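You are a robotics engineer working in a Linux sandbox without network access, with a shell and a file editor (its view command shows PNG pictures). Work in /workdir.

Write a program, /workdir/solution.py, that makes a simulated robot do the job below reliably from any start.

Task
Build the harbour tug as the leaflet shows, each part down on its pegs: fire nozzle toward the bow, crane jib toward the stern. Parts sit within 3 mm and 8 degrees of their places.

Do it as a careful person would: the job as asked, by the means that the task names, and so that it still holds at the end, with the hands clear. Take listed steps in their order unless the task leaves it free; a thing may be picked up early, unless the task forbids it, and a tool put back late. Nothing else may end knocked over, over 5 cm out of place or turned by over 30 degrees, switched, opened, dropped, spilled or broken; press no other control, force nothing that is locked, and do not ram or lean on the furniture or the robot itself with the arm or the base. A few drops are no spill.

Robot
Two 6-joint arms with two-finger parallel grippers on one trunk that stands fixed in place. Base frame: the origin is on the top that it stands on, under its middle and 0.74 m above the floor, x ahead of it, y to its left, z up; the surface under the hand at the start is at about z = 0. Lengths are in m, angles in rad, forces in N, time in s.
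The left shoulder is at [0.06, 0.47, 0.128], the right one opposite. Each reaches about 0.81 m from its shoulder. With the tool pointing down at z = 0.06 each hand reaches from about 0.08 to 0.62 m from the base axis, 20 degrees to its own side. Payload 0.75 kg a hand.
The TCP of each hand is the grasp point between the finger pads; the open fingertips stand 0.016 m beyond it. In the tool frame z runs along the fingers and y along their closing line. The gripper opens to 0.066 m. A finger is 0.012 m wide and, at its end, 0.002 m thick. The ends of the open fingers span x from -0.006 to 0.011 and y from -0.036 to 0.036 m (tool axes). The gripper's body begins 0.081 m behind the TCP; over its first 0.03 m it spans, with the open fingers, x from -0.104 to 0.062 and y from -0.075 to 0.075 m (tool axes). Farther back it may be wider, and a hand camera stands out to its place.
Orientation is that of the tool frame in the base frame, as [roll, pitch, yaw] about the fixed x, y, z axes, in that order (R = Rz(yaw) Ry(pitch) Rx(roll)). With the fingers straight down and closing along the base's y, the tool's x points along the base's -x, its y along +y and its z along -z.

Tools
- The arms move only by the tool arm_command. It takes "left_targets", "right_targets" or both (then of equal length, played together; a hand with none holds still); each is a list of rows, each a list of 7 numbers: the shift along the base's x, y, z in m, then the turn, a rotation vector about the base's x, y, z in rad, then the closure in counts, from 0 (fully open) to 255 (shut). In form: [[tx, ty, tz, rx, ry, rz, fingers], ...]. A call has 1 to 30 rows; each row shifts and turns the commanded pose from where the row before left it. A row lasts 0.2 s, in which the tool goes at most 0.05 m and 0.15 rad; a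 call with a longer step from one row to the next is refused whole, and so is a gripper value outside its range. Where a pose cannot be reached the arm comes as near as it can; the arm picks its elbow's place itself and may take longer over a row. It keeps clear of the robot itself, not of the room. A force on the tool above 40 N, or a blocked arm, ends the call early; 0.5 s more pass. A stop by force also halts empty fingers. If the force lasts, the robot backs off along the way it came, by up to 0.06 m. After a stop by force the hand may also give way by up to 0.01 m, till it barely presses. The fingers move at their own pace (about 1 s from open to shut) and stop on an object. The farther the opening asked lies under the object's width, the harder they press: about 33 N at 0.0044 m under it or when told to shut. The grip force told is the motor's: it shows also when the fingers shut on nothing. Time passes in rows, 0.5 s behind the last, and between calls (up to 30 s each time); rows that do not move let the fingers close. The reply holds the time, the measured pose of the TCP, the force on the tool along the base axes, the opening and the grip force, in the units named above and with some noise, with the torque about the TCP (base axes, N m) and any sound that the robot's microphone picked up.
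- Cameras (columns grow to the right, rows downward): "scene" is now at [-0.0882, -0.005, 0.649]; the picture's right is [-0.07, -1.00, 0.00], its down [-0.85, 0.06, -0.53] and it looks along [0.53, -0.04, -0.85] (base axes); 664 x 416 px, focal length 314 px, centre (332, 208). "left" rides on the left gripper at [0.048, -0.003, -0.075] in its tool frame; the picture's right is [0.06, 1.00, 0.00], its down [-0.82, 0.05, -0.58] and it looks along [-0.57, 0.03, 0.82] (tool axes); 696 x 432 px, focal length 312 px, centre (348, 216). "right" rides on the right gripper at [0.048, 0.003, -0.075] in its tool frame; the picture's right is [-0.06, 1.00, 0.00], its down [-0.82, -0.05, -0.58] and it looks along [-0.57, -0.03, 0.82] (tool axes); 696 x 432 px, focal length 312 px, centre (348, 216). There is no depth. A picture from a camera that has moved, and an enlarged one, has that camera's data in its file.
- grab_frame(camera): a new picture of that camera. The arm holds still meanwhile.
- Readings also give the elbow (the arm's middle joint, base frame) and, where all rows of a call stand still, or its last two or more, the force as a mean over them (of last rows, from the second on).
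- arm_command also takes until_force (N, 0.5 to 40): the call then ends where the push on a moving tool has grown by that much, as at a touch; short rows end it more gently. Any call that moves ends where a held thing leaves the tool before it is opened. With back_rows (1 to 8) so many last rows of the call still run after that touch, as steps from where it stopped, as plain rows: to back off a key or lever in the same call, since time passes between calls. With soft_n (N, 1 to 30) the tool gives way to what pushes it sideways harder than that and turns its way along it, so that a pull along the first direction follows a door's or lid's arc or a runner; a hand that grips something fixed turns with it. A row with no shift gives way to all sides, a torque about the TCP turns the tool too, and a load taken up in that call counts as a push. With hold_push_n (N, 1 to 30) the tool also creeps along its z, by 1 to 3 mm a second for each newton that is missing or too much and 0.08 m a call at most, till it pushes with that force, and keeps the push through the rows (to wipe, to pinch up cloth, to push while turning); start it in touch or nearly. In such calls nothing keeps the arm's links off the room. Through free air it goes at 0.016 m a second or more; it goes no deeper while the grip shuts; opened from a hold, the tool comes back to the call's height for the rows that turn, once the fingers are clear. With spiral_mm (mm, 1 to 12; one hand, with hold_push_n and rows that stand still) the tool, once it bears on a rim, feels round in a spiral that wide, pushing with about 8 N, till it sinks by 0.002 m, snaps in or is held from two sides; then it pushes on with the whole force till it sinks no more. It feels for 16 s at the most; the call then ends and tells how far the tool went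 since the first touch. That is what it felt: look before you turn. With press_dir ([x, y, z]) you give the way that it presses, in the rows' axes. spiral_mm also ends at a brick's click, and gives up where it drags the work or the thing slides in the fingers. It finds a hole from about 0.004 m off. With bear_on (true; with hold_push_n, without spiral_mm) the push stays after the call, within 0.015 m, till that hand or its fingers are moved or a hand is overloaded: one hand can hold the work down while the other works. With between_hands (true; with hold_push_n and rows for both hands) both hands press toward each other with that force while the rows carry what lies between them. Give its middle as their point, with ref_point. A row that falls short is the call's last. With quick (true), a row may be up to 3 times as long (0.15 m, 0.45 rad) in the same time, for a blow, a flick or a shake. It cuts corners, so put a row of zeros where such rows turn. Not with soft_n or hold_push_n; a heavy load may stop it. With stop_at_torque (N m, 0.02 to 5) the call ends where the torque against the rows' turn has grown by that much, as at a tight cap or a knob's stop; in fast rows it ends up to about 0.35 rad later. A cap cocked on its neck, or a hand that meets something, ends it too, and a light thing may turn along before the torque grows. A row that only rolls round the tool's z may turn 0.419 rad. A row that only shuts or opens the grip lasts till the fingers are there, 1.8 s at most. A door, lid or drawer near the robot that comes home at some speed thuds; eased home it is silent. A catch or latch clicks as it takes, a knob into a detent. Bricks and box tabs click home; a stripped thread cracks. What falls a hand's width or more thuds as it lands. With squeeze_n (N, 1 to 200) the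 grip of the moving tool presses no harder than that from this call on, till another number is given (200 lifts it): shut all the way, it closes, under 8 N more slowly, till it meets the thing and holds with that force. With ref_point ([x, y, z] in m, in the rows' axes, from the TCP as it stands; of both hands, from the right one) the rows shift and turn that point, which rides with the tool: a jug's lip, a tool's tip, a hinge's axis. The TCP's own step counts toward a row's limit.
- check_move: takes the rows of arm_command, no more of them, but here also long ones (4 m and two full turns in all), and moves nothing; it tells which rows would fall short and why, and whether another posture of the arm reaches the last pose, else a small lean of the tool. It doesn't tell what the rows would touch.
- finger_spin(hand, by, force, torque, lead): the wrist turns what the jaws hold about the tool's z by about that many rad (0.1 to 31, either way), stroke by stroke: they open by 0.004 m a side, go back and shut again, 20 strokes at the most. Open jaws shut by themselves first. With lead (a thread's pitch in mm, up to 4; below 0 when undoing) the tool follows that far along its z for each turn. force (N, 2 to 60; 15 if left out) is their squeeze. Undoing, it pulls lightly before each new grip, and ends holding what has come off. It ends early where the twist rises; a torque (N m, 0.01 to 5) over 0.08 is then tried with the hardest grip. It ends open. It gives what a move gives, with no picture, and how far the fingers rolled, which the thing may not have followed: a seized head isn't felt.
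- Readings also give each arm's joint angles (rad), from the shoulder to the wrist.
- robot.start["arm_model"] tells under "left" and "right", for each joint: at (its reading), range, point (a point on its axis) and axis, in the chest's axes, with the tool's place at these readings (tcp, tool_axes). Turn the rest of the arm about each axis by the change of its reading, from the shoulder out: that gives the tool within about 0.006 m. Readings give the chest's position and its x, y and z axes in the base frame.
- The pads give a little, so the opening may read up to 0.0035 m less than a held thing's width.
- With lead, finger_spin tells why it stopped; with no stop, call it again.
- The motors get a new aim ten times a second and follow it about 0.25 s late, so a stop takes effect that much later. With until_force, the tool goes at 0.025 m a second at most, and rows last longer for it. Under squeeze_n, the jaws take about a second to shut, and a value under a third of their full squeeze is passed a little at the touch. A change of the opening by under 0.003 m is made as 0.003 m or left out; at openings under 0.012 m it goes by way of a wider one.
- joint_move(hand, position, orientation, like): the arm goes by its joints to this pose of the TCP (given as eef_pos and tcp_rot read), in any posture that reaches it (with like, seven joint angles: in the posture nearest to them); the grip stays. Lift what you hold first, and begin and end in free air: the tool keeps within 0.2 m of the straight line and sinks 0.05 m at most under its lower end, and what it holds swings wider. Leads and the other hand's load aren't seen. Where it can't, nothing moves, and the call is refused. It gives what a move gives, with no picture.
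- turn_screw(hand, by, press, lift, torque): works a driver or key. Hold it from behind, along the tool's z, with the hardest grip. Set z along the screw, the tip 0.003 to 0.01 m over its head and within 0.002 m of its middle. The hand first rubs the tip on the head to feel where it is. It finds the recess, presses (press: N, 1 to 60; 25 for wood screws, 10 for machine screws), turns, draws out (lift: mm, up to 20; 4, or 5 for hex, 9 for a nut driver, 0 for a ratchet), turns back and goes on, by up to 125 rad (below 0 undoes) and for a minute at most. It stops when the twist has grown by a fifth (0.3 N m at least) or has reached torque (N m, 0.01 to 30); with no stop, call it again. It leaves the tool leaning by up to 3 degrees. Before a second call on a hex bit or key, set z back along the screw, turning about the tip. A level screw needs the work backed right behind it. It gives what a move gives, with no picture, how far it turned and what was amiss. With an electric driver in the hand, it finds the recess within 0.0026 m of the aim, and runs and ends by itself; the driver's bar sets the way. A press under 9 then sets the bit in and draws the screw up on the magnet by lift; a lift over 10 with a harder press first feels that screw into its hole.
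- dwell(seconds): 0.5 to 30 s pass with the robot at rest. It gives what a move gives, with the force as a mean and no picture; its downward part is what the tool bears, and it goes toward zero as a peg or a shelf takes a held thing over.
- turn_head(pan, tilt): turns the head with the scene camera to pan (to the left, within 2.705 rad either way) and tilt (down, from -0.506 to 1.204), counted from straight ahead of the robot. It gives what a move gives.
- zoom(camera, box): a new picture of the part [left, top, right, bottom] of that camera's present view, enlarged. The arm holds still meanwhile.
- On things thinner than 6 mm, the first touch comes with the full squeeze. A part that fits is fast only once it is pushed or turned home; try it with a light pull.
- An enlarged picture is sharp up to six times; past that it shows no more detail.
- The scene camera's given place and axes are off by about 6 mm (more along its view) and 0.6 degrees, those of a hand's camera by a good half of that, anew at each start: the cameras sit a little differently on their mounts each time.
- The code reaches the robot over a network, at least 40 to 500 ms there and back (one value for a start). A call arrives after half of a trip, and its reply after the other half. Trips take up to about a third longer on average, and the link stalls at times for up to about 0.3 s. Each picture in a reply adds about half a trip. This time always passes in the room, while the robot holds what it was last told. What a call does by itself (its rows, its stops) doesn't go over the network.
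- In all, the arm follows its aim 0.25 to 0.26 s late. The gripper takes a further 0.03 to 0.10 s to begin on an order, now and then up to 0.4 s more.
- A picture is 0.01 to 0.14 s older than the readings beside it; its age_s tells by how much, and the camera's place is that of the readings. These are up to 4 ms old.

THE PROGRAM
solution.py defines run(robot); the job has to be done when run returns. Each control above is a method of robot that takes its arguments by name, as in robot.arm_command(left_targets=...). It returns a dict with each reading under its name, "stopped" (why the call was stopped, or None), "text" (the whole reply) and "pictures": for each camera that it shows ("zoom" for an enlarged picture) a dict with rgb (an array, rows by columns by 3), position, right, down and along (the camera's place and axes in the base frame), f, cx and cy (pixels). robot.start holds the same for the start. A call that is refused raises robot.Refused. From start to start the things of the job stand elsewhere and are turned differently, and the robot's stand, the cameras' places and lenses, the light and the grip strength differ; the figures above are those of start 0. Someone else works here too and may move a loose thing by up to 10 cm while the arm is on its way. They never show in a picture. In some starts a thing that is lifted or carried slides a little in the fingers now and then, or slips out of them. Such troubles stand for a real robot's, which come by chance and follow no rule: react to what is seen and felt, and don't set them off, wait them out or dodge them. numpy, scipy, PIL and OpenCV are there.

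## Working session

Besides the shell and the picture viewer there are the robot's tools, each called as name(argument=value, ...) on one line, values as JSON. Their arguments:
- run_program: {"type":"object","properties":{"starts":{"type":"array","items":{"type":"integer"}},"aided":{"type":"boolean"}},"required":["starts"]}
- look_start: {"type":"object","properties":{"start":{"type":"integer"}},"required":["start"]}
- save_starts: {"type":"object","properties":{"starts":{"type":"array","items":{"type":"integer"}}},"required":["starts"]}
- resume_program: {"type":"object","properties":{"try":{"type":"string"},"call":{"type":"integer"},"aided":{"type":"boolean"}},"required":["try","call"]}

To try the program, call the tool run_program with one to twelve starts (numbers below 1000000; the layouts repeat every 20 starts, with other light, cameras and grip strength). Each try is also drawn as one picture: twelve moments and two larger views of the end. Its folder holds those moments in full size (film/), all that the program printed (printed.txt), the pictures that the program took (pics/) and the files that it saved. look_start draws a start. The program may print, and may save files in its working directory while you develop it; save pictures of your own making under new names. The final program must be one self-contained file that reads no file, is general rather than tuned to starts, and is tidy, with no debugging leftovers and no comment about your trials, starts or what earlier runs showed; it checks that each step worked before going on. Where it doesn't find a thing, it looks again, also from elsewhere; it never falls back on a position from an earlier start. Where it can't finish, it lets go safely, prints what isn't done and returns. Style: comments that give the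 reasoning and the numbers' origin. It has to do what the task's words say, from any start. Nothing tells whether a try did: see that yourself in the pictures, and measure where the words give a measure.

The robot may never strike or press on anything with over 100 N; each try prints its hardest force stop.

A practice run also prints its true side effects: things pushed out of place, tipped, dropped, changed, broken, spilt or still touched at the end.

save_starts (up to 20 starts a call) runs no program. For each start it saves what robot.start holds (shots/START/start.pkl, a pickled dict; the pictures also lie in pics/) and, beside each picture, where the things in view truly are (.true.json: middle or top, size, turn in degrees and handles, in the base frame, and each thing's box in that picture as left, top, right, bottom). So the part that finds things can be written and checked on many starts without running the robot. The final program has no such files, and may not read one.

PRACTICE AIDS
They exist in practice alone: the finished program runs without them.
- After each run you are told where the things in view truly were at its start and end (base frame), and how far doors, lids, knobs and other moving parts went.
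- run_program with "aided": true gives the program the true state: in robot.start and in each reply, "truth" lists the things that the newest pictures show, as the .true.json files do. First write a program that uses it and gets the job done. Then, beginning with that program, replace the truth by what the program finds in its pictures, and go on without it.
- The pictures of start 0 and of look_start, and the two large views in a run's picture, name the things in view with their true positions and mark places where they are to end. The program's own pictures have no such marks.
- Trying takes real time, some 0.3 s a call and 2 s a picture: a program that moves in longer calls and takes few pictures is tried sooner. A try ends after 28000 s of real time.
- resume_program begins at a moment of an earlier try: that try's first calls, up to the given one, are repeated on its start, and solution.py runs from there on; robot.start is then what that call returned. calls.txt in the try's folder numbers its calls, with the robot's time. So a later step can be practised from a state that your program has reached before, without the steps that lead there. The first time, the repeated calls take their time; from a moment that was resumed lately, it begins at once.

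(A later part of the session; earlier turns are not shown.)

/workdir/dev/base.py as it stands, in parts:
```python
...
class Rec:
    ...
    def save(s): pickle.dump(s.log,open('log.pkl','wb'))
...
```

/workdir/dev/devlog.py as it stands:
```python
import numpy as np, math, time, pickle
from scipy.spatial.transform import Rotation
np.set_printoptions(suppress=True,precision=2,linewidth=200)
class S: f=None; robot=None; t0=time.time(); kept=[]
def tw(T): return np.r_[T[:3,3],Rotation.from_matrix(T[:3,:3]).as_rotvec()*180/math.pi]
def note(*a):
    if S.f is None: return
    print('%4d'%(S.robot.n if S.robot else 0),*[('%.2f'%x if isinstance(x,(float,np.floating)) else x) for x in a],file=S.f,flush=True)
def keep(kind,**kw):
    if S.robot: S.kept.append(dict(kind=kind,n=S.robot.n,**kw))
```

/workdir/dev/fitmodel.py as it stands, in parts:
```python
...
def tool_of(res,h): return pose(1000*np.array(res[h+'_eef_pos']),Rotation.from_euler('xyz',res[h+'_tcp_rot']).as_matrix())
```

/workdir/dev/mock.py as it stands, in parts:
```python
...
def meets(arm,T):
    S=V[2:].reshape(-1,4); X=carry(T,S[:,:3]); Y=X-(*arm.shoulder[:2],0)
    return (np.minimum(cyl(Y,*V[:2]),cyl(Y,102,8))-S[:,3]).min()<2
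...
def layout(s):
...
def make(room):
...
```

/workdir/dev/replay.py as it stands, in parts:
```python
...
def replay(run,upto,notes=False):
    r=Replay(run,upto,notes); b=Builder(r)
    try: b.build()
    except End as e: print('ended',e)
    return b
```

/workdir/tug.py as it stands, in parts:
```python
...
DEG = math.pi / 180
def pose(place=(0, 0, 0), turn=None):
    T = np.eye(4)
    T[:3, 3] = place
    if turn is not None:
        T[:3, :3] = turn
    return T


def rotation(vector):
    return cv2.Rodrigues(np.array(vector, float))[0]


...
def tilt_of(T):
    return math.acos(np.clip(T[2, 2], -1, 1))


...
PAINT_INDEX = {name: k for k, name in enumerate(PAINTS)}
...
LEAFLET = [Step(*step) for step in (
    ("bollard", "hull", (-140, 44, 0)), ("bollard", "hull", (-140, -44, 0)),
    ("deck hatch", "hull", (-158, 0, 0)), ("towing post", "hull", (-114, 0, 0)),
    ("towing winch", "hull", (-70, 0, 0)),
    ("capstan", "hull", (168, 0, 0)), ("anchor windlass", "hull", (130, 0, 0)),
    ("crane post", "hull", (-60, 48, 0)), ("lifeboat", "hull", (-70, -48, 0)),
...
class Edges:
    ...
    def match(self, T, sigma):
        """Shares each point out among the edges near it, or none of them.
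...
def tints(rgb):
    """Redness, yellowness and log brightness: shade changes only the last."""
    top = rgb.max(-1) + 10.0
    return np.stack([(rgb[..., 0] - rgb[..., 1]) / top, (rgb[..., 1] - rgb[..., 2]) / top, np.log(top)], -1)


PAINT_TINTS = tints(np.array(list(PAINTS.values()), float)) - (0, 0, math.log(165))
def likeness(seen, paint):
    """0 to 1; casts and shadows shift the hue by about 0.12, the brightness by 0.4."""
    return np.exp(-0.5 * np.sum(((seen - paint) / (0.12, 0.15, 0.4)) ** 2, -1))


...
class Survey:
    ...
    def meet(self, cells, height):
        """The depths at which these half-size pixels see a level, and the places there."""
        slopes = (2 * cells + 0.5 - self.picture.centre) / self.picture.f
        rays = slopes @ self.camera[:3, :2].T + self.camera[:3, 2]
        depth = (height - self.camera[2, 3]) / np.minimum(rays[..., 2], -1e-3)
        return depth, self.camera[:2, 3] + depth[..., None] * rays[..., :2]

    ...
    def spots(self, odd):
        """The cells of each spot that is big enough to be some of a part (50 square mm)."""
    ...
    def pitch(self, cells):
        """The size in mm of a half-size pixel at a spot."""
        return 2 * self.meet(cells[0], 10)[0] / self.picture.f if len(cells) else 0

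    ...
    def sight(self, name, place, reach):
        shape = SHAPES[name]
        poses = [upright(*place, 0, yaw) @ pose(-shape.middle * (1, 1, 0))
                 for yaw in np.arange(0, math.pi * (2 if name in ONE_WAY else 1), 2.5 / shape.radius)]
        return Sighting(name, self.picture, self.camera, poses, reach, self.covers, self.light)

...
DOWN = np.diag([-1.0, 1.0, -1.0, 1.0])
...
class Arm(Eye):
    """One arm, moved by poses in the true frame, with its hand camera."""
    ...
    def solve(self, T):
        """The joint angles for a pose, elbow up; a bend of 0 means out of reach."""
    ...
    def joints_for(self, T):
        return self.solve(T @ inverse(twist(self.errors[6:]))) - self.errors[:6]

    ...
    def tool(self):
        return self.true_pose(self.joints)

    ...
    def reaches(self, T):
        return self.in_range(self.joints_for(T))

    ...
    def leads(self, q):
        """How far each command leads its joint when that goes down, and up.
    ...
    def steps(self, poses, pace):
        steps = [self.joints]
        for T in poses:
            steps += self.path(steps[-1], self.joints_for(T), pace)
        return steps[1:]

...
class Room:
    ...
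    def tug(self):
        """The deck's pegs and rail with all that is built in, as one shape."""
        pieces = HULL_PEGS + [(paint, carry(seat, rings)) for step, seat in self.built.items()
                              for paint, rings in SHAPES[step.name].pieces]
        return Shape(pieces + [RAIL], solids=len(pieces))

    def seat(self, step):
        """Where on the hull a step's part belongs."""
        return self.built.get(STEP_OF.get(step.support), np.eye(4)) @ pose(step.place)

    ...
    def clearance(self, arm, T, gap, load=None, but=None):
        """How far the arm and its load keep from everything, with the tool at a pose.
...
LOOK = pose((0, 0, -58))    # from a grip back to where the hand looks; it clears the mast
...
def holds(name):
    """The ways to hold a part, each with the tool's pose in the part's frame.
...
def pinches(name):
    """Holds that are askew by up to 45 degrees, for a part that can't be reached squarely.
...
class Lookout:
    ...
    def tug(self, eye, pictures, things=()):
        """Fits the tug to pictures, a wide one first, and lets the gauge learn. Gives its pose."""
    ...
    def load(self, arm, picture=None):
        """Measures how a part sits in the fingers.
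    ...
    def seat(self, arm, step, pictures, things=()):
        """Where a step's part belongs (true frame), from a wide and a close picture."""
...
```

View /tmp/a.png

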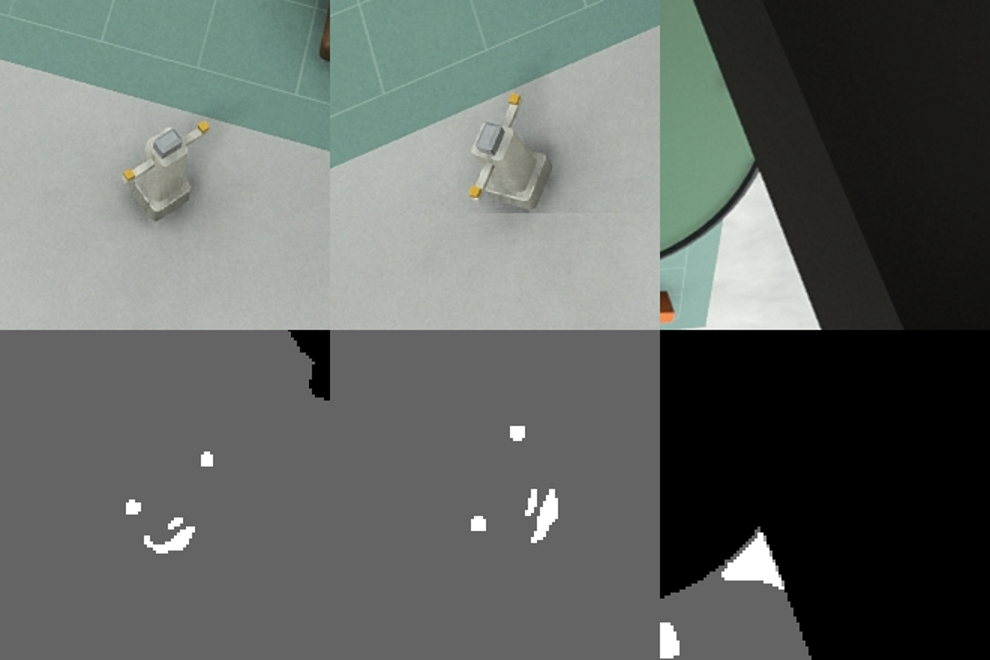

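```bash
cd /workdir; cat > /tmp/d.py <<'E'
from fitmodel import *
import time
S=pickle.load(open('/tmp/surveys.pkl','rb'))
for s in S[:2]:
    for cells in s.spots(s.odd):
        place=s.meet(cells.mean(0),10)[1]
        if np.linalg.norm(place-(189,45))<50:
            colours = s.tints[cells[:, 1], cells[:, 0]] - (0, 0, s.light - 0.2)
            print(place,len(cells)*s.pitch(cells)**2,colours.mean(0),s.light,(likeness(colours[:, None], PAINT_TINTS) > 0.4).sum(0)*s.pitch(cells)**2)
            t=time.time(); g=s.sight('mast',s.meet(cells.mean(0),25)[1],30); print('  ',g.quality,g.paint,g.length,g.good,g.pose[:2,3],time.time()-t)
print(PAINT_TINTS[PAINT_INDEX['white']])
E
./py /tmp/d.py
```

```text
[212.64  34.03] 24.793709715584136 [0.05 0.2  0.27] 5.0998664 [ 2.75  0.    0.    0.    0.   16.53 12.4  11.02  0.   11.02 12.4   0.  ]
   0.6320452743978338 0.8018545638219995 348.37064386519614 True [186.52  46.11] 0.13285565376281738
[185.41  56.84] 27.997709483558847 [0.06 0.2  0.28] 5.0998664 [ 1.33  0.    0.    0.    0.   20.   16.    9.33  0.   14.67 14.67  0.  ]
   0.6324754335627675 0.8018708665326116 348.37064386519614 True [186.53  46.1 ] 0.12949633598327637
[177.7   39.31] 105.25265896140505 [-0.02  0.05 -0.03] 5.0998664 [  0.     0.     0.     0.     0.     0.   105.25 105.25   0.   105.25 105.25   0.  ]
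   0 0 0 False [171.78  38.97] 0.10602259635925293
[213.31  32.33] 29.529965675855678 [0.05 0.2  0.29] 5.0875964 [ 2.57  0.    0.    0.    0.   15.41 17.97 10.27  0.   15.41 15.41  0.  ]
   0.6439608711768495 0.809432736853077 366.38011172252453 True [188.01  40.53] 0.1299436092376709
[179.74  32.61] 124.2061506952529 [-0.02  0.06 -0.03] 5.0875964 [  0.     0.     0.     0.     0.     0.   124.21 124.21   0.   124.21 124.21   0.  ]
   0 0 0 False [173.63  30.92] 0.10282540321350098
[186.51  55.08] 27.802802273934187 [0.06 0.22 0.29] 5.0875964 [ 3.63  0.    0.    0.    0.   19.34 14.51  8.46  0.   12.09 12.09  0.  ]
   0.64528626746183 0.809313256335169 366.38011172252453 True [188.01  40.53] 0.13135623931884766
[0.02 0.03 0.29]
```

```bash
cd /workdir; cat > /tmp/d.py <<'E'
from fitmodel import *
import tug
S=pickle.load(open('/tmp/surveys.pkl','rb'))
old=tug.slide
def sl(*a,**k):
    r=old(*a,**k); print('   ',[(round(s,2),k) for s,_,k in r[:4]]); return r
tug.slide=sl
for s in S[:2]:
    sp=s.spots(s.odd); print(len(sp),sorted(round(len(c)*s.pitch(c)**2) for c in sp))
    for cells in sp:
        place=s.meet(cells.mean(0),10)[1]
        if np.linalg.norm(place-(189,45))<50:
            g=s.sight('mast',s.meet(cells.mean(0),25)[1],30); print('  ',g.quality,g.paint,g.length,g.good,g.pose[:2,3])
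E
./py /tmp/d.py
```

```text
67 [4, 4, 5, 7, 11, 11, 16, 17, 21, 23, 24, 25, 25, 27, 28, 37, 54, 61, 97, 105, 109, 114, 117, 133, 142, 148, 164, 187, 218, 228, 233, 233, 279, 313, 330, 470, 501, 526, 553, 556, 589, 687, 694, 758, 811, 820, 854, 880, 925, 928, 959, 971, 1056, 1072, 1097, 1165, 1256, 1434, 1439, 1535, 1546, 1603, 1648, 1728, 1823, 2223, 2357]
    [(0.36, 10), (0.32, 9), (0.27, 8), (0.27, 11)]
   0.6320452743978338 0.8018545638219995 348.37064386519614 True [186.52  46.11]
    [(0.34, 10), (0.3, 9), (0.24, 8), (0.22, 11)]
   0.6324754335627675 0.8018708665326116 348.37064386519614 True [186.53  46.1 ]
    [(0.32, 10), (0.3, 9), (0.24, 8), (0.23, 11)]
   0 0 0 False [171.78  38.97]
80 [3, 3, 4, 5, 8, 10, 11, 17, 20, 22, 23, 24, 25, 28, 30, 30, 38, 42, 48, 50, 72, 78, 91, 107, 116, 124, 124, 129, 133, 137, 147, 167, 184, 190, 225, 235, 260, 271, 342, 346, 351, 353, 361, 388, 391, 421, 428, 452, 484, 485, 494, 506, 521, 526, 560, 591, 598, 668, 675, 678, 683, 789, 800, 813, 841, 869, 883, 933, 993, 1005, 1033, 1085, 1122, 1127, 1279, 1467, 1567, 1892, 2066, 2283]
    [(0.34, 10), (0.3, 9), (0.27, 11), (0.24, 8)]
   0.6439608711768495 0.809432736853077 366.38011172252453 True [188.01  40.53]
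    [(0.33, 10), (0.3, 9), (0.27, 11), (0.24, 8)]
   0 0 0 False [173.63  30.92]
    [(0.33, 10), (0.29, 9), (0.26, 11), (0.24, 8)]
   0.64528626746183 0.809313256335169 366.38011172252453 True [188.01  40.53]
```

```bash
cd /workdir; cat > dev/saverooms.py <<'E'
import pickle,glob,re,sys
for d in sorted(glob.glob('/workdir/runs/02*_start*')):
    s=int(d.split('start')[1])%20
    try: K=pickle.load(open(d+'/kept.pkl','rb'))
    except Exception: continue
    r=[k for k in K if k['kind']=='room']
    if r and len(r[0]['loose'])==20 and not glob.glob(f'/workdir/rooms/{s}.pkl'): pickle.dump(r[0],open(f'/workdir/rooms/{s}.pkl','wb')); print(s,end=' ')
E
./py dev/saverooms.py; ls rooms; cat > /tmp/d.py <<'E'
from mock import *
bot,b=make(layout(16)); room=b.room; arm=b.arms[1]
part=[p for p in room.loose if p.name=='fire nozzle'][0]
print([(p.name,p.pose[:2,3].round()) for p in room.loose if np.linalg.norm((p.pose-part.pose)[:2,3])<150])
for built in (0,14):
  for step in LEAFLET[:built]:
    room.built[step]=room.seat(step); room.loose.remove(next(p for p in room.loose if p.name==step.name))
  c=collections.Counter()
  for hold in holds(part.name)+pinches(part.name):
    T=part.pose@hold.tool; P=[T,T@pose((0,0,-25)),T@LOOK]
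    r=all(arm.reaches(X) for X in P); sp=min(room.clearance(arm,X,hold.width+10,but=part) for X in P); ad=not meets(arm,T)
    c[bool(r),bool(sp>0),bool(ad)]+=1
    if r and ad: print(built,'lean %.0f skew %.0f'%(tilt_of(hold.tool@DOWN)/DEG,hold.skew/DEG),arm.joints_for(T),[round(room.clearance(arm,X,hold.width+10,but=part),1) for X in P])
  print(c)
E
./py /tmp/d.py
```

```text
8 9 10 11 13 14 15 16 17 18 19 12 0.pkl
1.pkl
10.pkl
11.pkl
12.pkl
13.pkl
14.pkl
15.pkl
16.pkl
17.pkl
18.pkl
19.pkl
2.pkl
3.pkl
4.pkl
5.pkl
6.pkl
7.pkl
8.pkl
9.pkl
[('fire nozzle', array([ 189., -391.])), ('life raft', array([ 295., -480.]))]
0 lean 30 skew 0 [ 0.99  0.15  2.35 -0.33  1.1  -0.4 ] [np.float64(-1.8), np.float64(1.1), np.float64(10.4)]
0 lean 42 skew 0 [ 1.07  0.32  2.26 -0.38  1.23 -0.29] [np.float64(-15.6), np.float64(-1.8), np.float64(4.2)]
0 lean 30 skew 0 [ 0.97  0.12  2.36 -0.34  1.11  2.72] [np.float64(-2.0), np.float64(1.2), np.float64(12.0)]
0 lean 42 skew 0 [ 1.06  0.29  2.28 -0.38  1.25  2.84] [np.float64(-16.9), np.float64(-1.4), np.float64(5.4)]
0 lean 0 skew -15 [ 0.57 -0.2   2.54  0.    0.8  -0.78] [np.float64(2.4), np.float64(9.6), np.float64(21.2)]
0 lean 0 skew -30 [ 0.56 -0.2   2.54  0.    0.8  -0.52] [np.float64(2.7), np.float64(10.7), np.float64(22.0)]
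0 lean 0 skew -45 [ 0.56 -0.2   2.54  0.    0.8  -0.27] [np.float64(5.4), np.float64(13.9), np.float64(24.1)]
0 lean 15 skew -15 [ 0.77 -0.02  2.42 -0.17  0.96 -0.47] [np.float64(-4.9), np.float64(1.2), np.float64(14.0)]
0 lean 15 skew -30 [ 0.7   0.01  2.4  -0.12  0.98 -0.31] [np.float64(-8.4), np.float64(-1.0), np.float64(11.9)]
0 lean 15 skew -45 [ 0.63  0.02  2.38 -0.06  0.99 -0.16] [np.float64(-6.2), np.float64(-0.2), np.float64(11.9)]
0 lean 30 skew -15 [ 0.88  0.19  2.3  -0.25  1.14 -0.31] [np.float64(-31.8), np.float64(-10.1), np.float64(4.8)]
0 lean 30 skew -30 [ 0.77  0.22  2.26 -0.17  1.17 -0.21] [np.float64(-31.8), np.float64(-12.0), np.float64(0.6)]
0 lean 30 skew -45 [ 0.67  0.24  2.23 -0.09  1.19 -0.11] [np.float64(-31.8), np.float64(-12.2), np.float64(-1.0)]
0 lean 42 skew -15 [ 0.94  0.36  2.2  -0.28  1.28 -0.23] [np.float64(-37.8), np.float64(-38.1), np.float64(-22.4)]
0 lean 42 skew -30 [ 0.81  0.39  2.15 -0.19  1.32 -0.16] [np.float64(-39.3), np.float64(-38.2), np.float64(-22.4)]
0 lean 42 skew -45 [ 0.69  0.4   2.12 -0.1   1.34 -0.08] [np.float64(-39.3), np.float64(-38.2), np.float64(-22.4)]
0 lean 0 skew -30 [ 0.54 -0.23  2.56  0.    0.81  2.59] [np.float64(-14.4), np.float64(-5.3), np.float64(13.3)]
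0 lean 0 skew -45 [ 0.54 -0.23  2.56  0.    0.81  2.86] [np.float64(-36.0), np.float64(-19.7), np.float64(13.3)]
0 lean 15 skew -15 [ 0.74 -0.05  2.44 -0.18  0.97  2.65] [np.float64(-2.2), np.float64(4.5), np.float64(15.1)]
0 lean 15 skew -30 [ 0.68 -0.02  2.42 -0.12  0.99  2.82] [np.float64(-3.8), np.float64(3.4), np.float64(13.1)]
0 lean 30 skew -15 [ 0.87  0.16  2.31 -0.26  1.15  2.82] [np.float64(-12.6), np.float64(-4.8), np.float64(6.2)]
0 lean 30 skew -30 [ 0.77  0.19  2.28 -0.17  1.18  2.93] [np.float64(-14.2), np.float64(-7.2), np.float64(2.7)]
0 lean 42 skew -15 [ 0.93  0.33  2.22 -0.29  1.3   2.9 ] [np.float64(-16.0), np.float64(-13.2), np.float64(-2.5)]
Counter({(True, False, False): 41, (True, True, False): 22, (True, False, True): 20, (False, False, False): 8, (False, False, True): 4, (True, True, True): 3})
14 lean 30 skew 0 [ 0.99  0.15  2.35 -0.33  1.1  -0.4 ] [np.float64(-1.8), np.float64(1.1), np.float64(6.1)]
14 lean 42 skew 0 [ 1.07  0.32  2.26 -0.38  1.23 -0.29] [np.float64(-15.6), np.float64(-4.5), np.float64(4.2)]
14 lean 30 skew 0 [ 0.97  0.12  2.36 -0.34  1.11  2.72] [np.float64(-2.0), np.float64(0.0), np.float64(6.1)]
14 lean 42 skew 0 [ 1.06  0.29  2.28 -0.38  1.25  2.84] [np.float64(-16.9), np.float64(-6.1), np.float64(4.4)]
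14 lean 0 skew -15 [ 0.57 -0.2   2.54  0.    0.8  -0.78] [np.float64(2.4), np.float64(9.6), np.float64(21.2)]
14 lean 0 skew -30 [ 0.56 -0.2   2.54  0.    0.8  -0.52] [np.float64(-5.6), np.float64(10.7), np.float64(22.0)]
14 lean 0 skew -45 [ 0.56 -0.2   2.54  0.    0.8  -0.27] [np.float64(-5.4), np.float64(13.9), np.float64(24.1)]
14 lean 15 skew -15 [ 0.77 -0.02  2.42 -0.17  0.96 -0.47] [np.float64(-9.9), np.float64(1.2), np.float64(14.0)]
14 lean 15 skew -30 [ 0.7   0.01  2.4  -0.12  0.98 -0.31] [np.float64(-18.8), np.float64(-13.6), np.float64(9.6)]
14 lean 15 skew -45 [ 0.63  0.02  2.38 -0.06  0.99 -0.16] [np.float64(-18.5), np.float64(-17.2), np.float64(6.0)]
14 lean 30 skew -15 [ 0.88  0.19  2.3  -0.25  1.14 -0.31] [np.float64(-31.8), np.float64(-10.1), np.float64(0.1)]
14 lean 30 skew -30 [ 0.77  0.22  2.26 -0.17  1.17 -0.21] [np.float64(-31.8), np.float64(-19.3), np.float64(-9.3)]
14 lean 30 skew -45 [ 0.67  0.24  2.23 -0.09  1.19 -0.11] [np.float64(-31.8), np.float64(-19.3), np.float64(-14.8)]
14 lean 42 skew -15 [ 0.94  0.36  2.2  -0.28  1.28 -0.23] [np.float64(-37.8), np.float64(-38.1), np.float64(-22.4)]
14 lean 42 skew -30 [ 0.81  0.39  2.15 -0.19  1.32 -0.16] [np.float64(-39.3), np.float64(-38.2), np.float64(-22.4)]
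14 lean 42 skew -45 [ 0.69  0.4   2.12 -0.1   1.34 -0.08] [np.float64(-39.3), np.float64(-38.2), np.float64(-22.4)]
14 lean 0 skew -30 [ 0.54 -0.23  2.56  0.    0.81  2.59] [np.float64(-14.4), np.float64(-5.3), np.float64(13.3)]
14 lean 0 skew -45 [ 0.54 -0.23  2.56  0.    0.81  2.86] [np.float64(-36.0), np.float64(-19.7), np.float64(13.3)]
14 lean 15 skew -15 [ 0.74 -0.05  2.44 -0.18  0.97  2.65] [np.float64(-2.2), np.float64(4.5), np.float64(15.1)]
14 lean 15 skew -30 [ 0.68 -0.02  2.42 -0.12  0.99  2.82] [np.float64(-3.8), np.float64(3.4), np.float64(13.1)]
14 lean 30 skew -15 [ 0.87  0.16  2.31 -0.26  1.15  2.82] [np.float64(-12.6), np.float64(-5.3), np.float64(3.0)]
14 lean 30 skew -30 [ 0.77  0.19  2.28 -0.17  1.18  2.93] [np.float64(-14.2), np.float64(-7.2), np.float64(2.7)]
14 lean 42 skew -15 [ 0.93  0.33  2.22 -0.29  1.3   2.9 ] [np.float64(-18.8), np.float64(-16.8), np.float64(-16.6)]
Counter({(True, False, False): 42, (True, False, True): 22, (True, True, False): 21, (False, False, False): 8, (False, False, True): 4, (True, True, True): 1})
```

```bash
cd /workdir; grep -B8 -A3 "get down" runs/021_start71/notes.txt | cut -c1-190; echo; grep -B5 -A3 "no room" runs/021_start75/notes.txt | cut -c1-190; echo; grep -B14 -m1 " STOP" runs/021_start64/notes.txt | cut -c1-190; ./py - <<'E'
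import pickle
L=pickle.load(open('/workdir/runs/021_start64/log.pkl','rb'))
for e in L[632:643]: print(e['n'],e['name'],{k:(len(v) if 'targets' in k else v) for k,v in e['kw'].items()},e['res'] and e['res'].get('right_eef_pos'),e.get('err'), e['res'] and e['res']['text'][-300:].split('\n')[-2:] if e['name']!='zoom' else '')
E
```

```text
 589    route left grade 0 height 105.41 pull 0
 592 PICK life raft left cost 4.56 direct False width 14 lean 0.00 at [391.11  38.41  -0.59   0.05   0.05   0.44] q [-0.88  0.99  0.84 -0.05  1.34 -0.89]
 594     other deckhouse q 0.61 [-0.64 -1.88  0.88 -0.4   0.39 -0.31] z 0.38
 594    part life raft q 0.77 [ 1.66 -0.03  0.24 -0.12 -0.37 -0.  ] z -0.35
 596    pick miss [2.27 0.13 1.04]
 597    pick miss [-0.9  -1.76 -1.77]
 598    pick miss [5.21 2.27 1.63]
 599    pick miss [-5.54 -3.45  0.56]
 599 MISHAP the left hand doesn't get down to the life raft
 601    route left grade 0 height 75.67 pull 0
 604 PICK life raft left cost 5.55 direct False width 14 lean 0.00 at [392.77  38.4   -0.35  -0.07  -0.32   0.44] q [-0.88  0.99  0.84 -0.05  1.34 -0.89]
 606     other deckhouse q 0.64 [-0.06 -0.23 -0.85  0.25 -0.13  0.06] z -0.47
--
 928    route right grade 0 height 234.18 pull 0
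 932    route left grade 0 height 105.77 pull 0
 935 PICK radar left cost 4.28 direct False width 14 lean 0.00 at [422.91 305.85  -0.23   0.    -0.07  13.01] q [-0.39  0.52  1.67 -0.06  0.98 -2.19]
 937    part radar q 0.77 [-5.9  -4.14 -0.33 -0.5   0.4  -0.32] z -0.56
 939    pick miss [-1.37  3.97  2.1 ]
 940    pick miss [-3.22 -1.75 -1.1 ]
 941    pick miss [ 0.66  5.83 -0.7 ]
 942    pick miss [-1.93 -3.53  0.55]
 942 MISHAP the left hand doesn't get down to the radar
 944    route left grade 0 height 72.98 pull 0
 948 PICK radar left cost 4.53 direct False width 14 lean 15.00 at [418.09 300.48  -0.56  -0.54   0.28  12.7 ] q [-0.28  0.45  1.82 -0.4   0.8  -1.84]
 950    part radar q 0.77 [-0.26  0.18  0.12  0.15 -0.25  0.03] z -0.44

 316    route right grade 1 height 105.95 pull 0
 316    route right grade 0 height 148.70 pull 0
 320 PICK capstan right cost 0.15 direct True width 15 lean 0.00 at [ 100.39 -124.44   -0.05   -0.01   -0.     96.63] q [ 1.45  0.4   1.86  0.    0.87 -0.27]
 322     other roof q 0.76 [-2.92  2.4   0.51 -0.02  0.36  0.27] z 0.95
 322    part capstan q 0.70 [3.09 2.91 0.93 0.16 0.15 2.  ] z 0.87
 322 MISHAP there is no room to grip the capstan
 359    route right grade 1 height 149.79 pull 0
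 359    route right grade 0 height 179.79 pull 0
 363 PICK capstan right cost 0.40 direct True width 15 lean 15.00 at [  97.15 -121.7     0.87   -0.01    0.25   98.62] q [ 1.62  0.38  1.91 -0.34  0.85 -1.48]

 585    tug right q 0.70 reach 3.11 maha 9.39 [-1.2  -0.66 -0.42 -0.23  0.05 -0.12]
 585    aim moved [ 0.95 -0.28  0.22  0.19 -0.02 -0.05] q [ 0.89  0.19  1.85 -0.05  1.14 -0.75]
 586    stage 20 [-1.06  0.02  0.17  0.21  0.08 -0.27]
 587    stage 12 [ 0.07 -1.09 -0.3   0.13  0.09  0.45]
 588    pushed 2 [ 0.47 -0.23  0.16 -0.43 -0.3   0.27]
 589    load q 0.72 [-0.13 -0.06 -0.07 -0.69  0.67  0.24]
 589    seen [ 0.41 -0.09  0.23  0.26  0.38  0.03]
 595    tug right q 0.72 reach 2.73 maha 7.33 [ 0.13 -0.55 -0.27 -0.23 -0.01 -0.07]
 595 CHECK crane post q 0.73 [ 0.05  0.28  0.7   0.17 -0.26  0.44]
 629    route right grade 1 height 101.89 pull 0
 629    route right grade 0 height 156.31 pull 0
 633 PICK lifeboat right cost 10.60 direct False width 32.80 lean 30.00 at [ 188.52 -536.35   -0.74   -0.13   -0.08   73.72] q [-0.81  0.15  2.34  0.21  1.18 -2.85]
 635     other life raft q 0.71 [ 4.93  0.85  2.04 -0.24 -0.65  0.6 ] z 1.89
 635    part lifeboat q 0.71 [-0.75  0.34  1.56 -0.46  0.02  0.1 ] z 0.82
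 637    STOP clock: 927.4
632 arm_command {'right_targets': 20} [0.1829, -0.5646, 0.1552] None ['chest axes: [[1.0, 0.0, 0.0], [0.0, 1.0, 0.0], [0.0, 0.0, 1.0]]', 'head pan, tilt: [-0.449, 0.949]']
633 arm_command {'right_targets': 5} [0.1861, -0.5673, 0.0709] None ['chest axes: [[1.0, 0.0, 0.0], [0.0, 1.0, 0.0], [0.0, 0.0, 1.0]]', 'head pan, tilt: [-0.449, 0.949]']
634 grab_frame {'camera': 'right'} None None ['taken']
635 zoom {'camera': 'right', 'box': [239.31225387159213, 39.074532768875116, 465.6649319114475, 179.56929844878536]} None None 
636 arm_command {'right_targets': 5} [0.1808, -0.5507, 0.0439] None ['chest axes: [[1.0, 0.0, 0.0], [0.0, 1.0, 0.0], [0.0, 0.0, 1.0]]', 'head pan, tilt: [-0.449, 0.949]']
637 arm_command {'right_targets': 5} [0.1802, -0.5423, 0.0288] None ['chest axes: [[1.0, 0.0, 0.0], [0.0, 1.0, 0.0], [0.0, 0.0, 1.0]]', 'head pan, tilt: [-0.449, 0.949]']
638 arm_command {'right_targets': 3} [0.1796, -0.5415, 0.0282] None ['chest axes: [[1.0, 0.0, 0.0], [0.0, 1.0, 0.0], [0.0, 0.0, 1.0]]', 'head pan, tilt: [-0.449, 0.949]']
639 arm_command {'right_targets': 7} [0.1811, -0.5409, 0.0655] None ['chest axes: [[1.0, 0.0, 0.0], [0.0, 1.0, 0.0], [0.0, 0.0, 1.0]]', 'head pan, tilt: [-0.449, 0.949]']
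640 joint_move {'hand': 'right', 'position': [0.18110000000000004, -0.5409, 0.07549999999999989], 'orientation': [3.128, 0.5389999999999997, -1.234], 'like': [-0.813, -0.185, 0.0, 2.473, 0.201, 1.363, -2.819]} None it found no way there; nothing moved None
641 arm_command {'right_targets': 3} [0.1811, -0.5412, 0.0656] None ['chest axes: [[1.0, 0.0, 0.0], [0.0, 1.0, 0.0], [0.0, 0.0, 1.0]]', 'head pan, tilt: [-0.449, 0.949]']
642 arm_command {'right_targets': 7} [0.1824, -0.54, 0.0995] None ['chest axes: [[1.0, 0.0, 0.0], [0.0, 1.0, 0.0], [0.0, 0.0, 1.0]]', 'head pan, tilt: [-0.449, 0.949]']
```

```bash
cd /workdir; cat > dev/lag.py <<'E'
"""lag.py run side lo hi: joint lags (mrad) at the ends of moves"""
from replay import *
run,side,lo,hi=sys.argv[1],sys.argv[2],int(sys.argv[3]),int(sys.argv[4])
np.set_printoptions(precision=1,suppress=True,linewidth=200)
old=Arm.follow
def follow(a,steps,touch):
    q0=a.joints.copy()
    try: old(a,steps,touch)
    finally:
        if a.name==side and lo<=a.robot.n<=hi: print(a.robot.n,len(steps),'want',(steps[-1]-q0)[:3]*1e3,'miss',(a.joints-steps[-1])[:3]*1e3,'lag',(a.solve(a.aim)-a.joints)[:3]*1e3,'leads',*(a.leads(a.joints)[:,:3].T*1e3),'bias',a.bias[:3]*1e3)
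Arm.follow=follow
replay(run,hi+1)
E
./py dev/lag.py 021_start71 left 586 612; ./py dev/lag.py 021_start71 left 930 956
```

```text
591 13 want [-678.9 1128.4 -771.6] miss [ -3.4 -13.2  19.9] lag [  5.9   2.7 -13.2] leads [ 2.5 13.4] [-46.  -10.5] [ 6.7 17.1] bias [ 0. -0.  0.]
592 1 want [ 3.4 22.  64.2] miss [ 7.2  0.4 12.4] lag [ 7.5 -4.8 -2.5] leads [ 2.9 13.4] [-46.2  -9.2] [ 4.7 17.1] bias [ 1.2  4.8 -7.2]
595 3 want [-6.5 22.  60.2] miss [-4.   3.5 -9.3] lag [  4.4 -10.6  17. ] leads [ 2.9 13.4] [-46.3  -8.8] [ 4.7 15.2] bias [-2.5  1.7 -7.5]
596 3 want [ 4.2 21.4 44.9] miss [  3.3   7.8 -18.3] lag [ 10.9 -17.6  34.5] leads [ 2.9 13.4] [-46.4  -9. ] [ 4.7 15.4] bias [ 0.8 -0.8  0.9]
597 1 want [-3.3 -7.8 18.3] miss [-2.3  5.9 -5.1] lag [  3.2 -58.1  35.5] leads [ 2.9 13.4] [-46.3  -9.8] [ 4.7 17.3] bias [-1.9 -5.9 13.2]
598 1 want [ 2.3 -5.9  5.1] miss [ 8.6  0.5 -6.6] lag [  5.1 -57.3  40.2] leads [ 2.9 13.4] [-46.3  -9.8] [ 4.7 17.3] bias [  0.3 -10.6  16.4]
599 1 want [-8.6 -0.5  6.6] miss [-11.   -5.4   8.3] lag [  6.7 -50.4  28.8] leads [ 2.9 13.4] [-46.1  -9.8] [ 4.7 17.3] bias [-7.2 -9.6 19.9]
Setback: the left hand doesn't get down to the life raft.
601 5 want [  0.  -33.7 -56.8] miss [  0.4   2.2 -11. ] lag [  4.7 -52.3  20.8] leads [ 2.9 13.4] [-46.2  -9.8] [ 4.7 17.3] bias [ 0.9 -4.   5.1]
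603 1 want [  0.  -12.7 -43.8] miss [  0.2   8.2 -18.9] lag [  4.5 -58.   33. ] leads [ 2.9 13.4] [-47.   -9.8] [ 6.3 17.3] bias [ 0.5 -3.   7.9]
604 1 want [ 8.4 -8.  18.5] miss [ 7.3 -5.2  5.2] lag [  6.5 -49.9  30.6] leads [ 2.9 13.4] [-46.7  -9.8] [ 8.3 17.3] bias [ 0.4 -8.2 18.5]
607 3 want [-7.1 30.4 63.9] miss [-1.5  4.6 -6.9] lag [  1.7 -15.6  29.3] leads [ 2.9 13.4] [-46.9  -9.8] [ 8.3 17.3] bias [-2.7 -1.2  5.1]
608 3 want [ 1.7 20.3 42.5] miss [-1.9 -4.3  8.8] lag [ 4.1 -8.9 15.4] leads [ 2.9 13.4] [-46.8 -10.4] [ 8.3 18.5] bias [-0.6 -2.8  5.8]
610 4 want [  2.3 -24.2 -46.5] miss [  4.    8.7 -25. ] lag [  9.2 -56.3  32.1] leads [ 2.9 13.4] [-47.  -10.6] [ 8.3 18.2] bias [-0.3 -0.7 -1.2]
ended 613
Setback: the left hand doesn't get down to the life raft.
934 16 want [-190.8  582.8  116.8] miss [ -1.5 -10.7  22.7] lag [ 4.3 -3.7 -1.6] leads [ 2.8 16.1] [-36.  -14.4] [21.1 26.5] bias [ 0.  0. -0.]
935 1 want [ 1.5 49.3 30.6] miss [ 3.3 -4.6  5.5] lag [13.4 -4.3 11.5] leads [ 2.9 16.1] [-36.3 -13.3] [19.1 26.5] bias [ 0.6  4.4 -9.6]
938 3 want [-13.8  53.   52.4] miss [-8.5 -5.5  7.9] lag [10.5 -4.  12.2] leads [ 2.9 16.1] [-36.1 -12.4] [19.1 25. ] bias [-1.   3.  -4.9]
939 3 want [ 7.9 49.5 18.7] miss [  6.5 -11.9  10.5] lag [13.3  4.   7.6] leads [ 2.9 16.1] [-36.  -11.5] [19.1 23.7] bias [ 3.7  3.7 -5.6]
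940 1 want [ -6.5  11.9 -10.5] miss [-5.1 -1.2  6.6] lag [ 5.8  2.3 -0.3] leads [ 2.9 16.1] [-36.1 -10. ] [19.1 23.7] bias [ -2.2  11.1 -12.9]
941 1 want [ 5.1  1.2 -6.6] miss [11.3 -1.6  5.5] lag [ 7.3  2.6 -3.7] leads [ 2.9 16.1] [-36.1 -10. ] [19.1 23.7] bias [  2.6  11.  -17.4]
942 1 want [-11.3   1.6  -5.5] miss [-9.3 -1.6  0.4] lag [ 4.8  2.3 -0.5] leads [ 2.9 16.1] [-36.2 -10. ] [19.1 23.7] bias [ -7.4  10.7 -19.3]
Setback: the left hand doesn't get down to the radar.
944 5 want [  0.  -62.4 -41.2] miss [-4.4 -6.1  7.7] lag [  9.3 -25.7   4.4] leads [ 2.9 16.1] [-36.1 -10. ] [19.1 23.7] bias [ 0.7  4.4 -7. ]
946 1 want [  0.  -30.5 -29. ] miss [ 1.3 -2.   0.4] lag [  8.1 -27.8   9.7] leads [ 2.9 16.1] [-35. -10.] [17.7 23.7] bias [ 0.4  5.3 -7.6]
947 3 want [170.4 -90.6 158.4] miss [-0.2 -3.6  6. ] lag [ 16.3 -27.6  17.5] leads [ 2.9 16.1] [-31.3  -9.6] [16.9 23.7] bias [ 0.   0.2 -0.3]
948 1 want [ 0.2  3.6 -6. ] miss [-0.7 -3.3  7.5] lag [17.  -3.3  4.2] leads [ 2.9 16.1] [-30.9  -9.6] [16.9 23.1] bias [ 0.2  3.1 -5.1]
951 3 want [-24.6  72.1  23.4] miss [ -8.  -13.1   5.9] lag [11.3  5.6 12.8] leads [ 2.9 16.1] [-31.1  -9.7] [16.9 23.1] bias [ 0.3  2.2 -4.4]
952 3 want [-7.2 69.5  5.7] miss [-1.8 -6.  10.2] lag [8.6 3.2 8.2] leads [ 3.8 16.1] [-31.4  -8.2] [16.9 22.1] bias [ 2.9  5.4 -3.6]
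954 4 want [  2.3 -45.5 -37.6] miss [ 1.3 -5.7 10.2] lag [ 17.2 -21.3  -0. ] leads [ 3.8 16.1] [-31.4  -7. ] [16.9 22.1] bias [ 2.4  4.6 -6.7]
ended 957
```

```bash
cd /workdir; cat > dev/lagdata.py <<'E'
"""collects the joint lags at the ends of free moves"""
from fitmodel import *
class B: start=pickle.load(open('/workdir/shots/0/start.pkl','rb'))
out={}
for d in sorted(glob.glob('/workdir/runs/0[12]*_start*')):
    run=d.split('/')[-1]
    if run<'019': continue
    L=pickle.load(open(d+'/log.pkl','rb')); bad=set(); stage=set()
    for l in open(d+'/notes.txt'):
        m=re.match(r' *(\d+) +(pushed|down at|stage|pick miss)',l)
        if m and m[2] in('pushed','down at'): bad.add(int(m[1]))
        elif m: stage.add(int(m[1]))
    for side in ('left','right'):
        a=Arm(B,side); A=None; q=None; D=[]; skip=0
        for e in L[1:]:
            if e['res'] is None: continue
            if e['name']=='joint_move' and e['kw']['hand']==side:
                A=pose(1000*np.array(e['kw']['position']),Rotation.from_euler('xyz',e['kw']['orientation']).as_matrix()); q=a.solve(tool_of(e['res'],side))
            if e['name']=='arm_command' and side+'_targets' in e['kw'] and A is not None:
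                rows=np.array(e['kw'][side+'_targets']); aims=[a.solve(A)]
                for r in rows:
                    A=pose(A[:3,3]+1000*r[:3],rotation(r[3:6])@A[:3,:3])
                    if np.abs(r[:6]).max()>0: aims.append(a.solve(A))
                q1=a.solve(tool_of(e['res'],side)); aims=np.array(aims)
                if e['res']['stopped'] or 'out of reach' in e['res']['text']: A=None; continue
                if e['n'] in bad: skip=2
                if len(aims)>1 and np.abs(rows[-1,:6]).max()==0:
                    if skip==0:
                        # the way that each joint last went, and how far its aim has gone since it turned
                        tr=np.zeros(6)
                        for ch in np.diff(aims,axis=0): tr=np.where(tr*ch>=0,tr+ch,ch)
                        mono=np.abs(tr-(aims[-1]-aims[0]))<1e-3
                        D.append(dict(n=e['n'],q=q1,dq=q1-q,lag=aims[-1]-q1,travel=np.where(mono,np.where(tr*(q1-q)>0,q1-q,0),np.sign(tr)*(np.abs(tr)-(0.005,0.03,0.02,0.005,0.005,0.005)).clip(min=0)),fine=e['n'] in stage,rows=len(aims)-1,last=aims[-1]-aims[-2]))
                    skip=max(0,skip-1)
                q=q1
        out[run,side]={k:np.array([x[k] for x in D]) for k in D[0]}
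pickle.dump(out,open('/workdir/dev/lag.pkl','wb')); print(len(out),np.mean([len(v['n']) for v in out.values()]))
E
./py dev/lagdata.py; cat > /tmp/p.py <<'E'
import pickle,numpy as np,cv2
from PIL import Image
D=pickle.load(open('/workdir/dev/lag.pkl','rb')); rows=[]
for key in [('021_start71','left'),('021_start71','right'),('021_start57','left'),('021_start58','right')]:
    d=D[key]; r=[]
    for j,xk in ((0,0),(1,1),(2,2),(2,0),(4,4)):
        im=np.full((230,300,3),255,np.uint8); x=d['q'][:,xk]; x=(x-x.min())/np.ptp(x)*280+10; sc=(5,2.2,2.2,5,5)[j]
        cv2.line(im,(0,115-(40 if j==1 else 0)),(300,115-(40 if j==1 else 0)),(200,200,200))
        for xi,l,t,f in zip(x,d['lag'][:,j]*1e3,d['travel'][:,j],d['fine']):
            if abs(t)>0.002: cv2.circle(im,(int(xi),int(115-(40 if j==1 else 0)-l*sc)),2,(220,0,0) if t>0 else (0,0,220),-1 if f else 1)
        cv2.putText(im,f'{key[0][-2:]}{key[1][0]} lag{j} vs q{xk}',(4,12),0,0.4,(0,0,0)); cv2.rectangle(im,(0,0),(299,229),(0,0,0)); r.append(im)
    rows.append(np.hstack(r))
Image.fromarray(np.vstack(rows)).save('/tmp/a.png')
E
./py /tmp/p.py
```

```text
56 180.76785714285714
```

View /tmp/a.png

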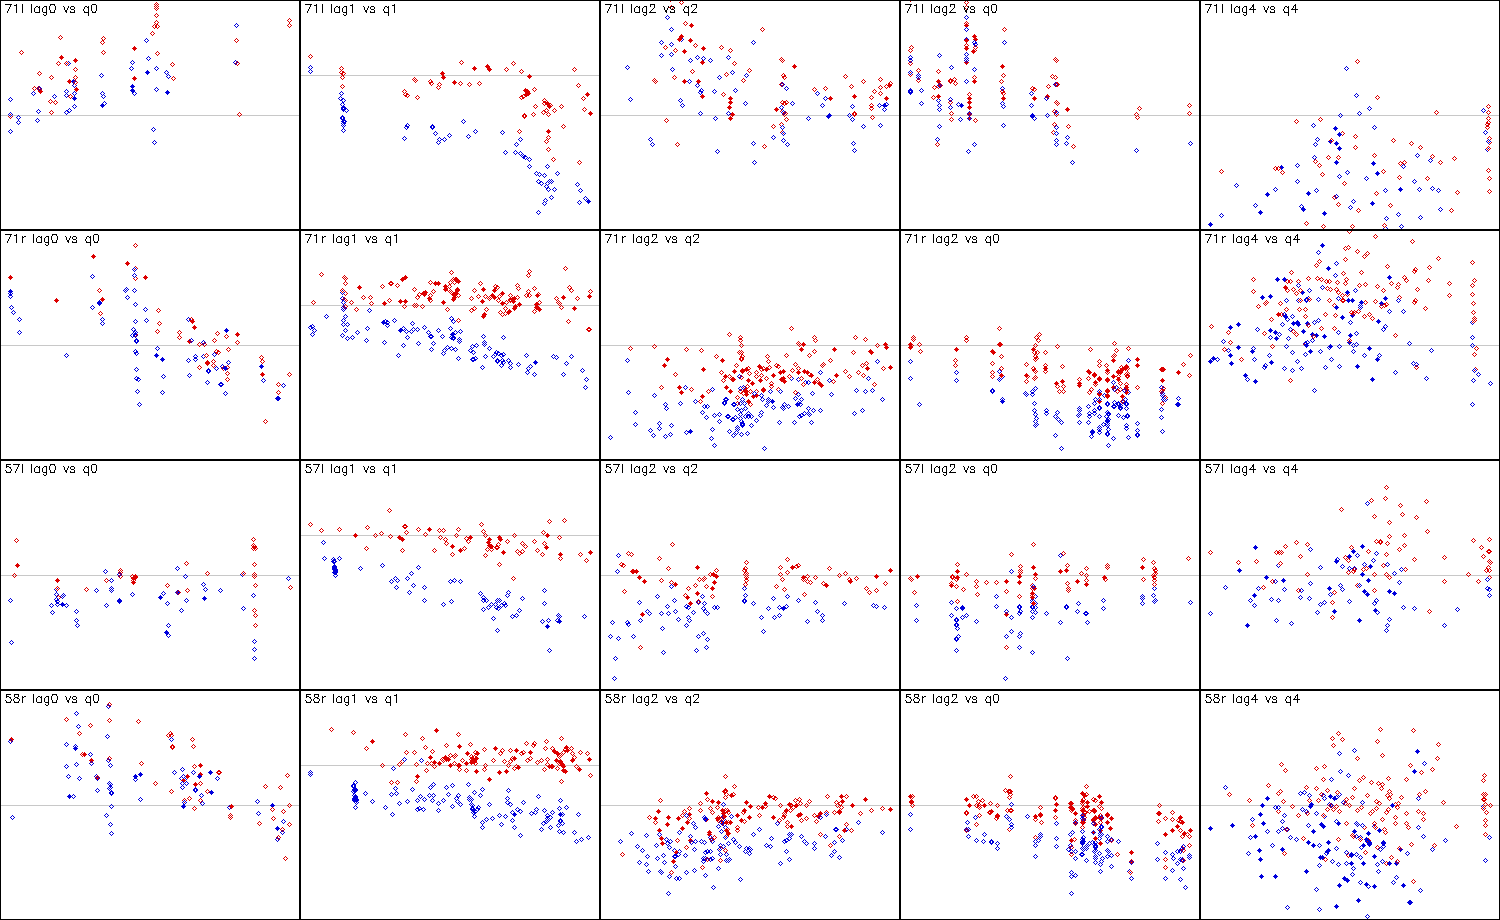

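```bash
cd /workdir; cat > dev/laggp.py <<'E'
import pickle,numpy as np,sys
from scipy.optimize import minimize
from scipy.linalg import cho_factor,cho_solve,solve_triangular
np.set_printoptions(precision=2,suppress=True,linewidth=200)
D=pickle.load(open('/workdir/dev/lag.pkl','rb'))
def reach(q): return 305.8*np.sin(q[:,1])+300*np.sin(q[:,1]+q[:,2])
def data(d,j):
    k=np.abs(d['travel'][:,j])>0.002; q=d['q'][k]; s=np.sign(d['travel'][k,j]); y=d['lag'][k,j]*1e3
    return q,s,y,d['n'][k],d['fine'][k],np.abs(d['travel'][k,j])
def design(q,s): r=(reach(q)-420)/100; return np.c_[np.ones(len(s)),s,r,s*r]
def kern(p,q,s,n):
    s0,s1,s2,h0,h1,sn,l2,st,lt=np.exp(p[:9]); w=np.exp(p[9:15])
    dq=(q[:,None]-q[None])**2; d2=dq@w**2
    return s0**2+s1**2*np.exp(-0.5*d2)+s2**2*np.exp(-np.sqrt(dq[...,:3].sum(-1)+0.1*dq[...,3:].sum(-1))/l2)+np.outer(s,s)*(h0**2+h1**2*np.exp(-0.5*d2))+st**2*np.exp(-np.abs(n[:,None]-n[None])/lt)+sn**2*np.eye(len(s))
if __name__=='__main__':
  for j in map(int,sys.argv[1:]):
    S=[data(d,j) for d in D.values() if len(d['n'])>100][::2]; S=[[x[:170] for x in s] for s in S]
    beta=np.linalg.lstsq(np.vstack([design(q,s) for q,s,*_ in S]),np.concatenate([s[2] for s in S]),rcond=None)[0]
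    def nll(p,show=False):
        t=0; E=[]
        for q,s,y,n,fine,tr in S:
            Lc=np.linalg.cholesky(kern(p,q,s,n)); z=solve_triangular(Lc,y-design(q,s)@beta,lower=True); t+=0.5*z@z+np.log(np.diag(Lc)).sum(); E+=list((z*np.diag(Lc))[fine])
        if show: print('  fine rms',np.std(E),'median',np.median(np.abs(E)))
        return t/sum(len(s[2]) for s in S)
    r=minimize(nll,np.log([4,4,2,1.5,1,1.5,0.1,1,30,1,1,1,.5,.5,.3]),method='L-BFGS-B',options=dict(maxiter=35))
    print(j,'beta',beta,'s0,s1,s2,h0,h1,sn,l2,st,lt',np.exp(r.x[:9]),'w',np.exp(r.x[9:]),r.fun); nll(r.x,True)
E
(./py dev/laggp.py 0 2 4 > /tmp/g1.txt & ./py dev/laggp.py 1 3 5 > /tmp/g2.txt; wait); cat /tmp/g1.txt /tmp/g2.txt
```

```text
0 beta [ 0.57  1.71  0.14 -0.22] s0,s1,s2,h0,h1,sn,l2,st,lt [ 0.68  5.46  2.5   0.48  0.2   0.09  0.01  2.99 27.39] w [0.96 0.38 0.64 0.07 0.25 0.02] 1.7376210383718913
  fine rms 2.4412122650297254 median 1.6061565018025665
2 beta [-11.75   7.9   -0.99   0.17] s0,s1,s2,h0,h1,sn,l2,st,lt [ 2.97 13.25  4.88  0.99  0.96  3.77  0.2   5.72 44.8 ] w [0.45 0.88 0.67 0.42 0.04 0.  ] 2.3373692419509924
  fine rms 4.59217806280321 median 2.6385769379641
4 beta [ 3.25  3.49 -0.26  0.19] s0,s1,s2,h0,h1,sn,l2,st,lt [  0.89   5.09   3.2    0.26   0.56   3.65   0.33   5.38 330.51] w [0.17 1.1  0.13 1.26 0.16 0.02] 2.0665350238406037
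  fine rms 4.283119531566801 median 2.8542578233576306
1 beta [-16.81  12.33  -4.35   2.96] s0,s1,s2,h0,h1,sn,l2,st,lt [ 1.31  9.42  2.94  0.02  0.66  2.38  0.21  2.96 32.07] w [0.45 0.79 0.78 0.11 0.14 0.  ] 1.858072065672933
  fine rms 2.866793739422845 median 1.8362912815706856
3 beta [ 0.2   1.54 -0.1   0.06] s0,s1,s2,h0,h1,sn,l2,st,lt [ 0.29  3.6   0.62  0.33  0.78  2.53  0.24  0.64 38.42] w [0.16 0.18 0.32 4.69 1.92 0.56] 1.6526633903023757
  fine rms 3.4304269499605446 median 1.9055873071560727
5 beta [ 0.27  2.39  0.25 -0.04] s0,s1,s2,h0,h1,sn,l2,st,lt [  0.87   5.89   3.81   0.11   1.27   1.9    0.01   3.6  378.  ] w [1.06 0.67 0.2  3.3  0.42 0.07] 2.088755642764595
  fine rms 4.7907859571062845 median 2.976224980881743
```

```bash
cd /workdir; cat > /tmp/p.py <<'E'
from laggp import *
import itertools
B={0:[0.5,1.7,0,0],1:[-16.8,12.3,-4.35,3.0],2:[-11.5,7.9,0,0],3:[0,1.5,0,0],4:[3,3.5,0,0],5:[0,2.4,0,0]}
def run(j,g,k,ell,hs=1,old=False):
    E=[]
    for d in D.values():
        q,s,y,n,fine,tr=data(d,j); b=np.array(B[j],float); b[[1,3]]*=hs; r=y-design(q,s)@b; c=0; bias=0; cc=np.zeros(2)
        for i in range(len(s)):
            if i: bias*=np.exp(-np.linalg.norm((q[i]-q[i-1])[:3])*400/ell)
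            w=int(s[i]>0)
            if old: c=cc[w]
            e=r[i]-c-k*bias
            if fine[i]: E.append(e)
            if old: cc[w]+=0.1*np.clip(r[i]-c,-20,20)*(tr[i]>0.02); c=cc[w]
            else: c+=g*np.clip(r[i]-c,-20,20)*(tr[i]>0.02)
            bias=r[i]-c
    return np.sqrt(np.mean(np.square(E)))
for j in range(6):
    R=sorted((run(j,g,k,ell,hs),g,k,ell,hs) for g,k,ell,hs in itertools.product((0.1,0.25,0.4),(0.5,0.75,1),(30,100),(0.7,1)))
    print(j,'old %.2f'%run(j,.1,1,30,old=True),'fixed width %.2f'%run(j,.1,1,30),'g.25 k.75 %.2f'%run(j,.25,.75,60),np.array(R[0]),np.array(R[1]))
E
./py /tmp/p.py; cat runs/021*/notes.txt | grep "stage 12" | tr -d '[]' | awk '{n++; x+=$4*$4+$5*$5; if($4*$4+$5*$5>2.25) m++} END{print n,sqrt(x/n),m}';  cat runs/021*/notes.txt | grep -c "stage 20"; cat runs/021*/notes.txt | grep -c CHECK
```

```text
0 old 3.35 fixed width 2.89 g.25 k.75 2.70 [  2.62   0.4    0.75 100.     1.  ] [  2.63   0.25   0.75 100.     1.  ]
1 old 3.29 fixed width 3.23 g.25 k.75 3.10 [  3.05   0.25   0.75 100.     1.  ] [  3.07   0.4    0.75 100.     1.  ]
2 old 5.20 fixed width 5.13 g.25 k.75 4.97 [  4.89   0.4    0.75 100.     0.7 ] [  4.91   0.25   0.75 100.     0.7 ]
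3 old 3.70 fixed width 3.70 g.25 k.75 3.55 [  3.42   0.4    0.75 100.     1.  ] [  3.43   0.4    0.75 100.     0.7 ]
4 old 4.58 fixed width 4.56 g.25 k.75 4.48 [  4.46   0.1    0.75 100.     1.  ] [  4.47   0.1    0.75 100.     0.7 ]
5 old 5.43 fixed width 5.28 g.25 k.75 5.08 [  4.92   0.4    0.75 100.     0.7 ] [  4.92   0.25   0.75 100.     0.7 ]
240 0.953143 31
240
232
```

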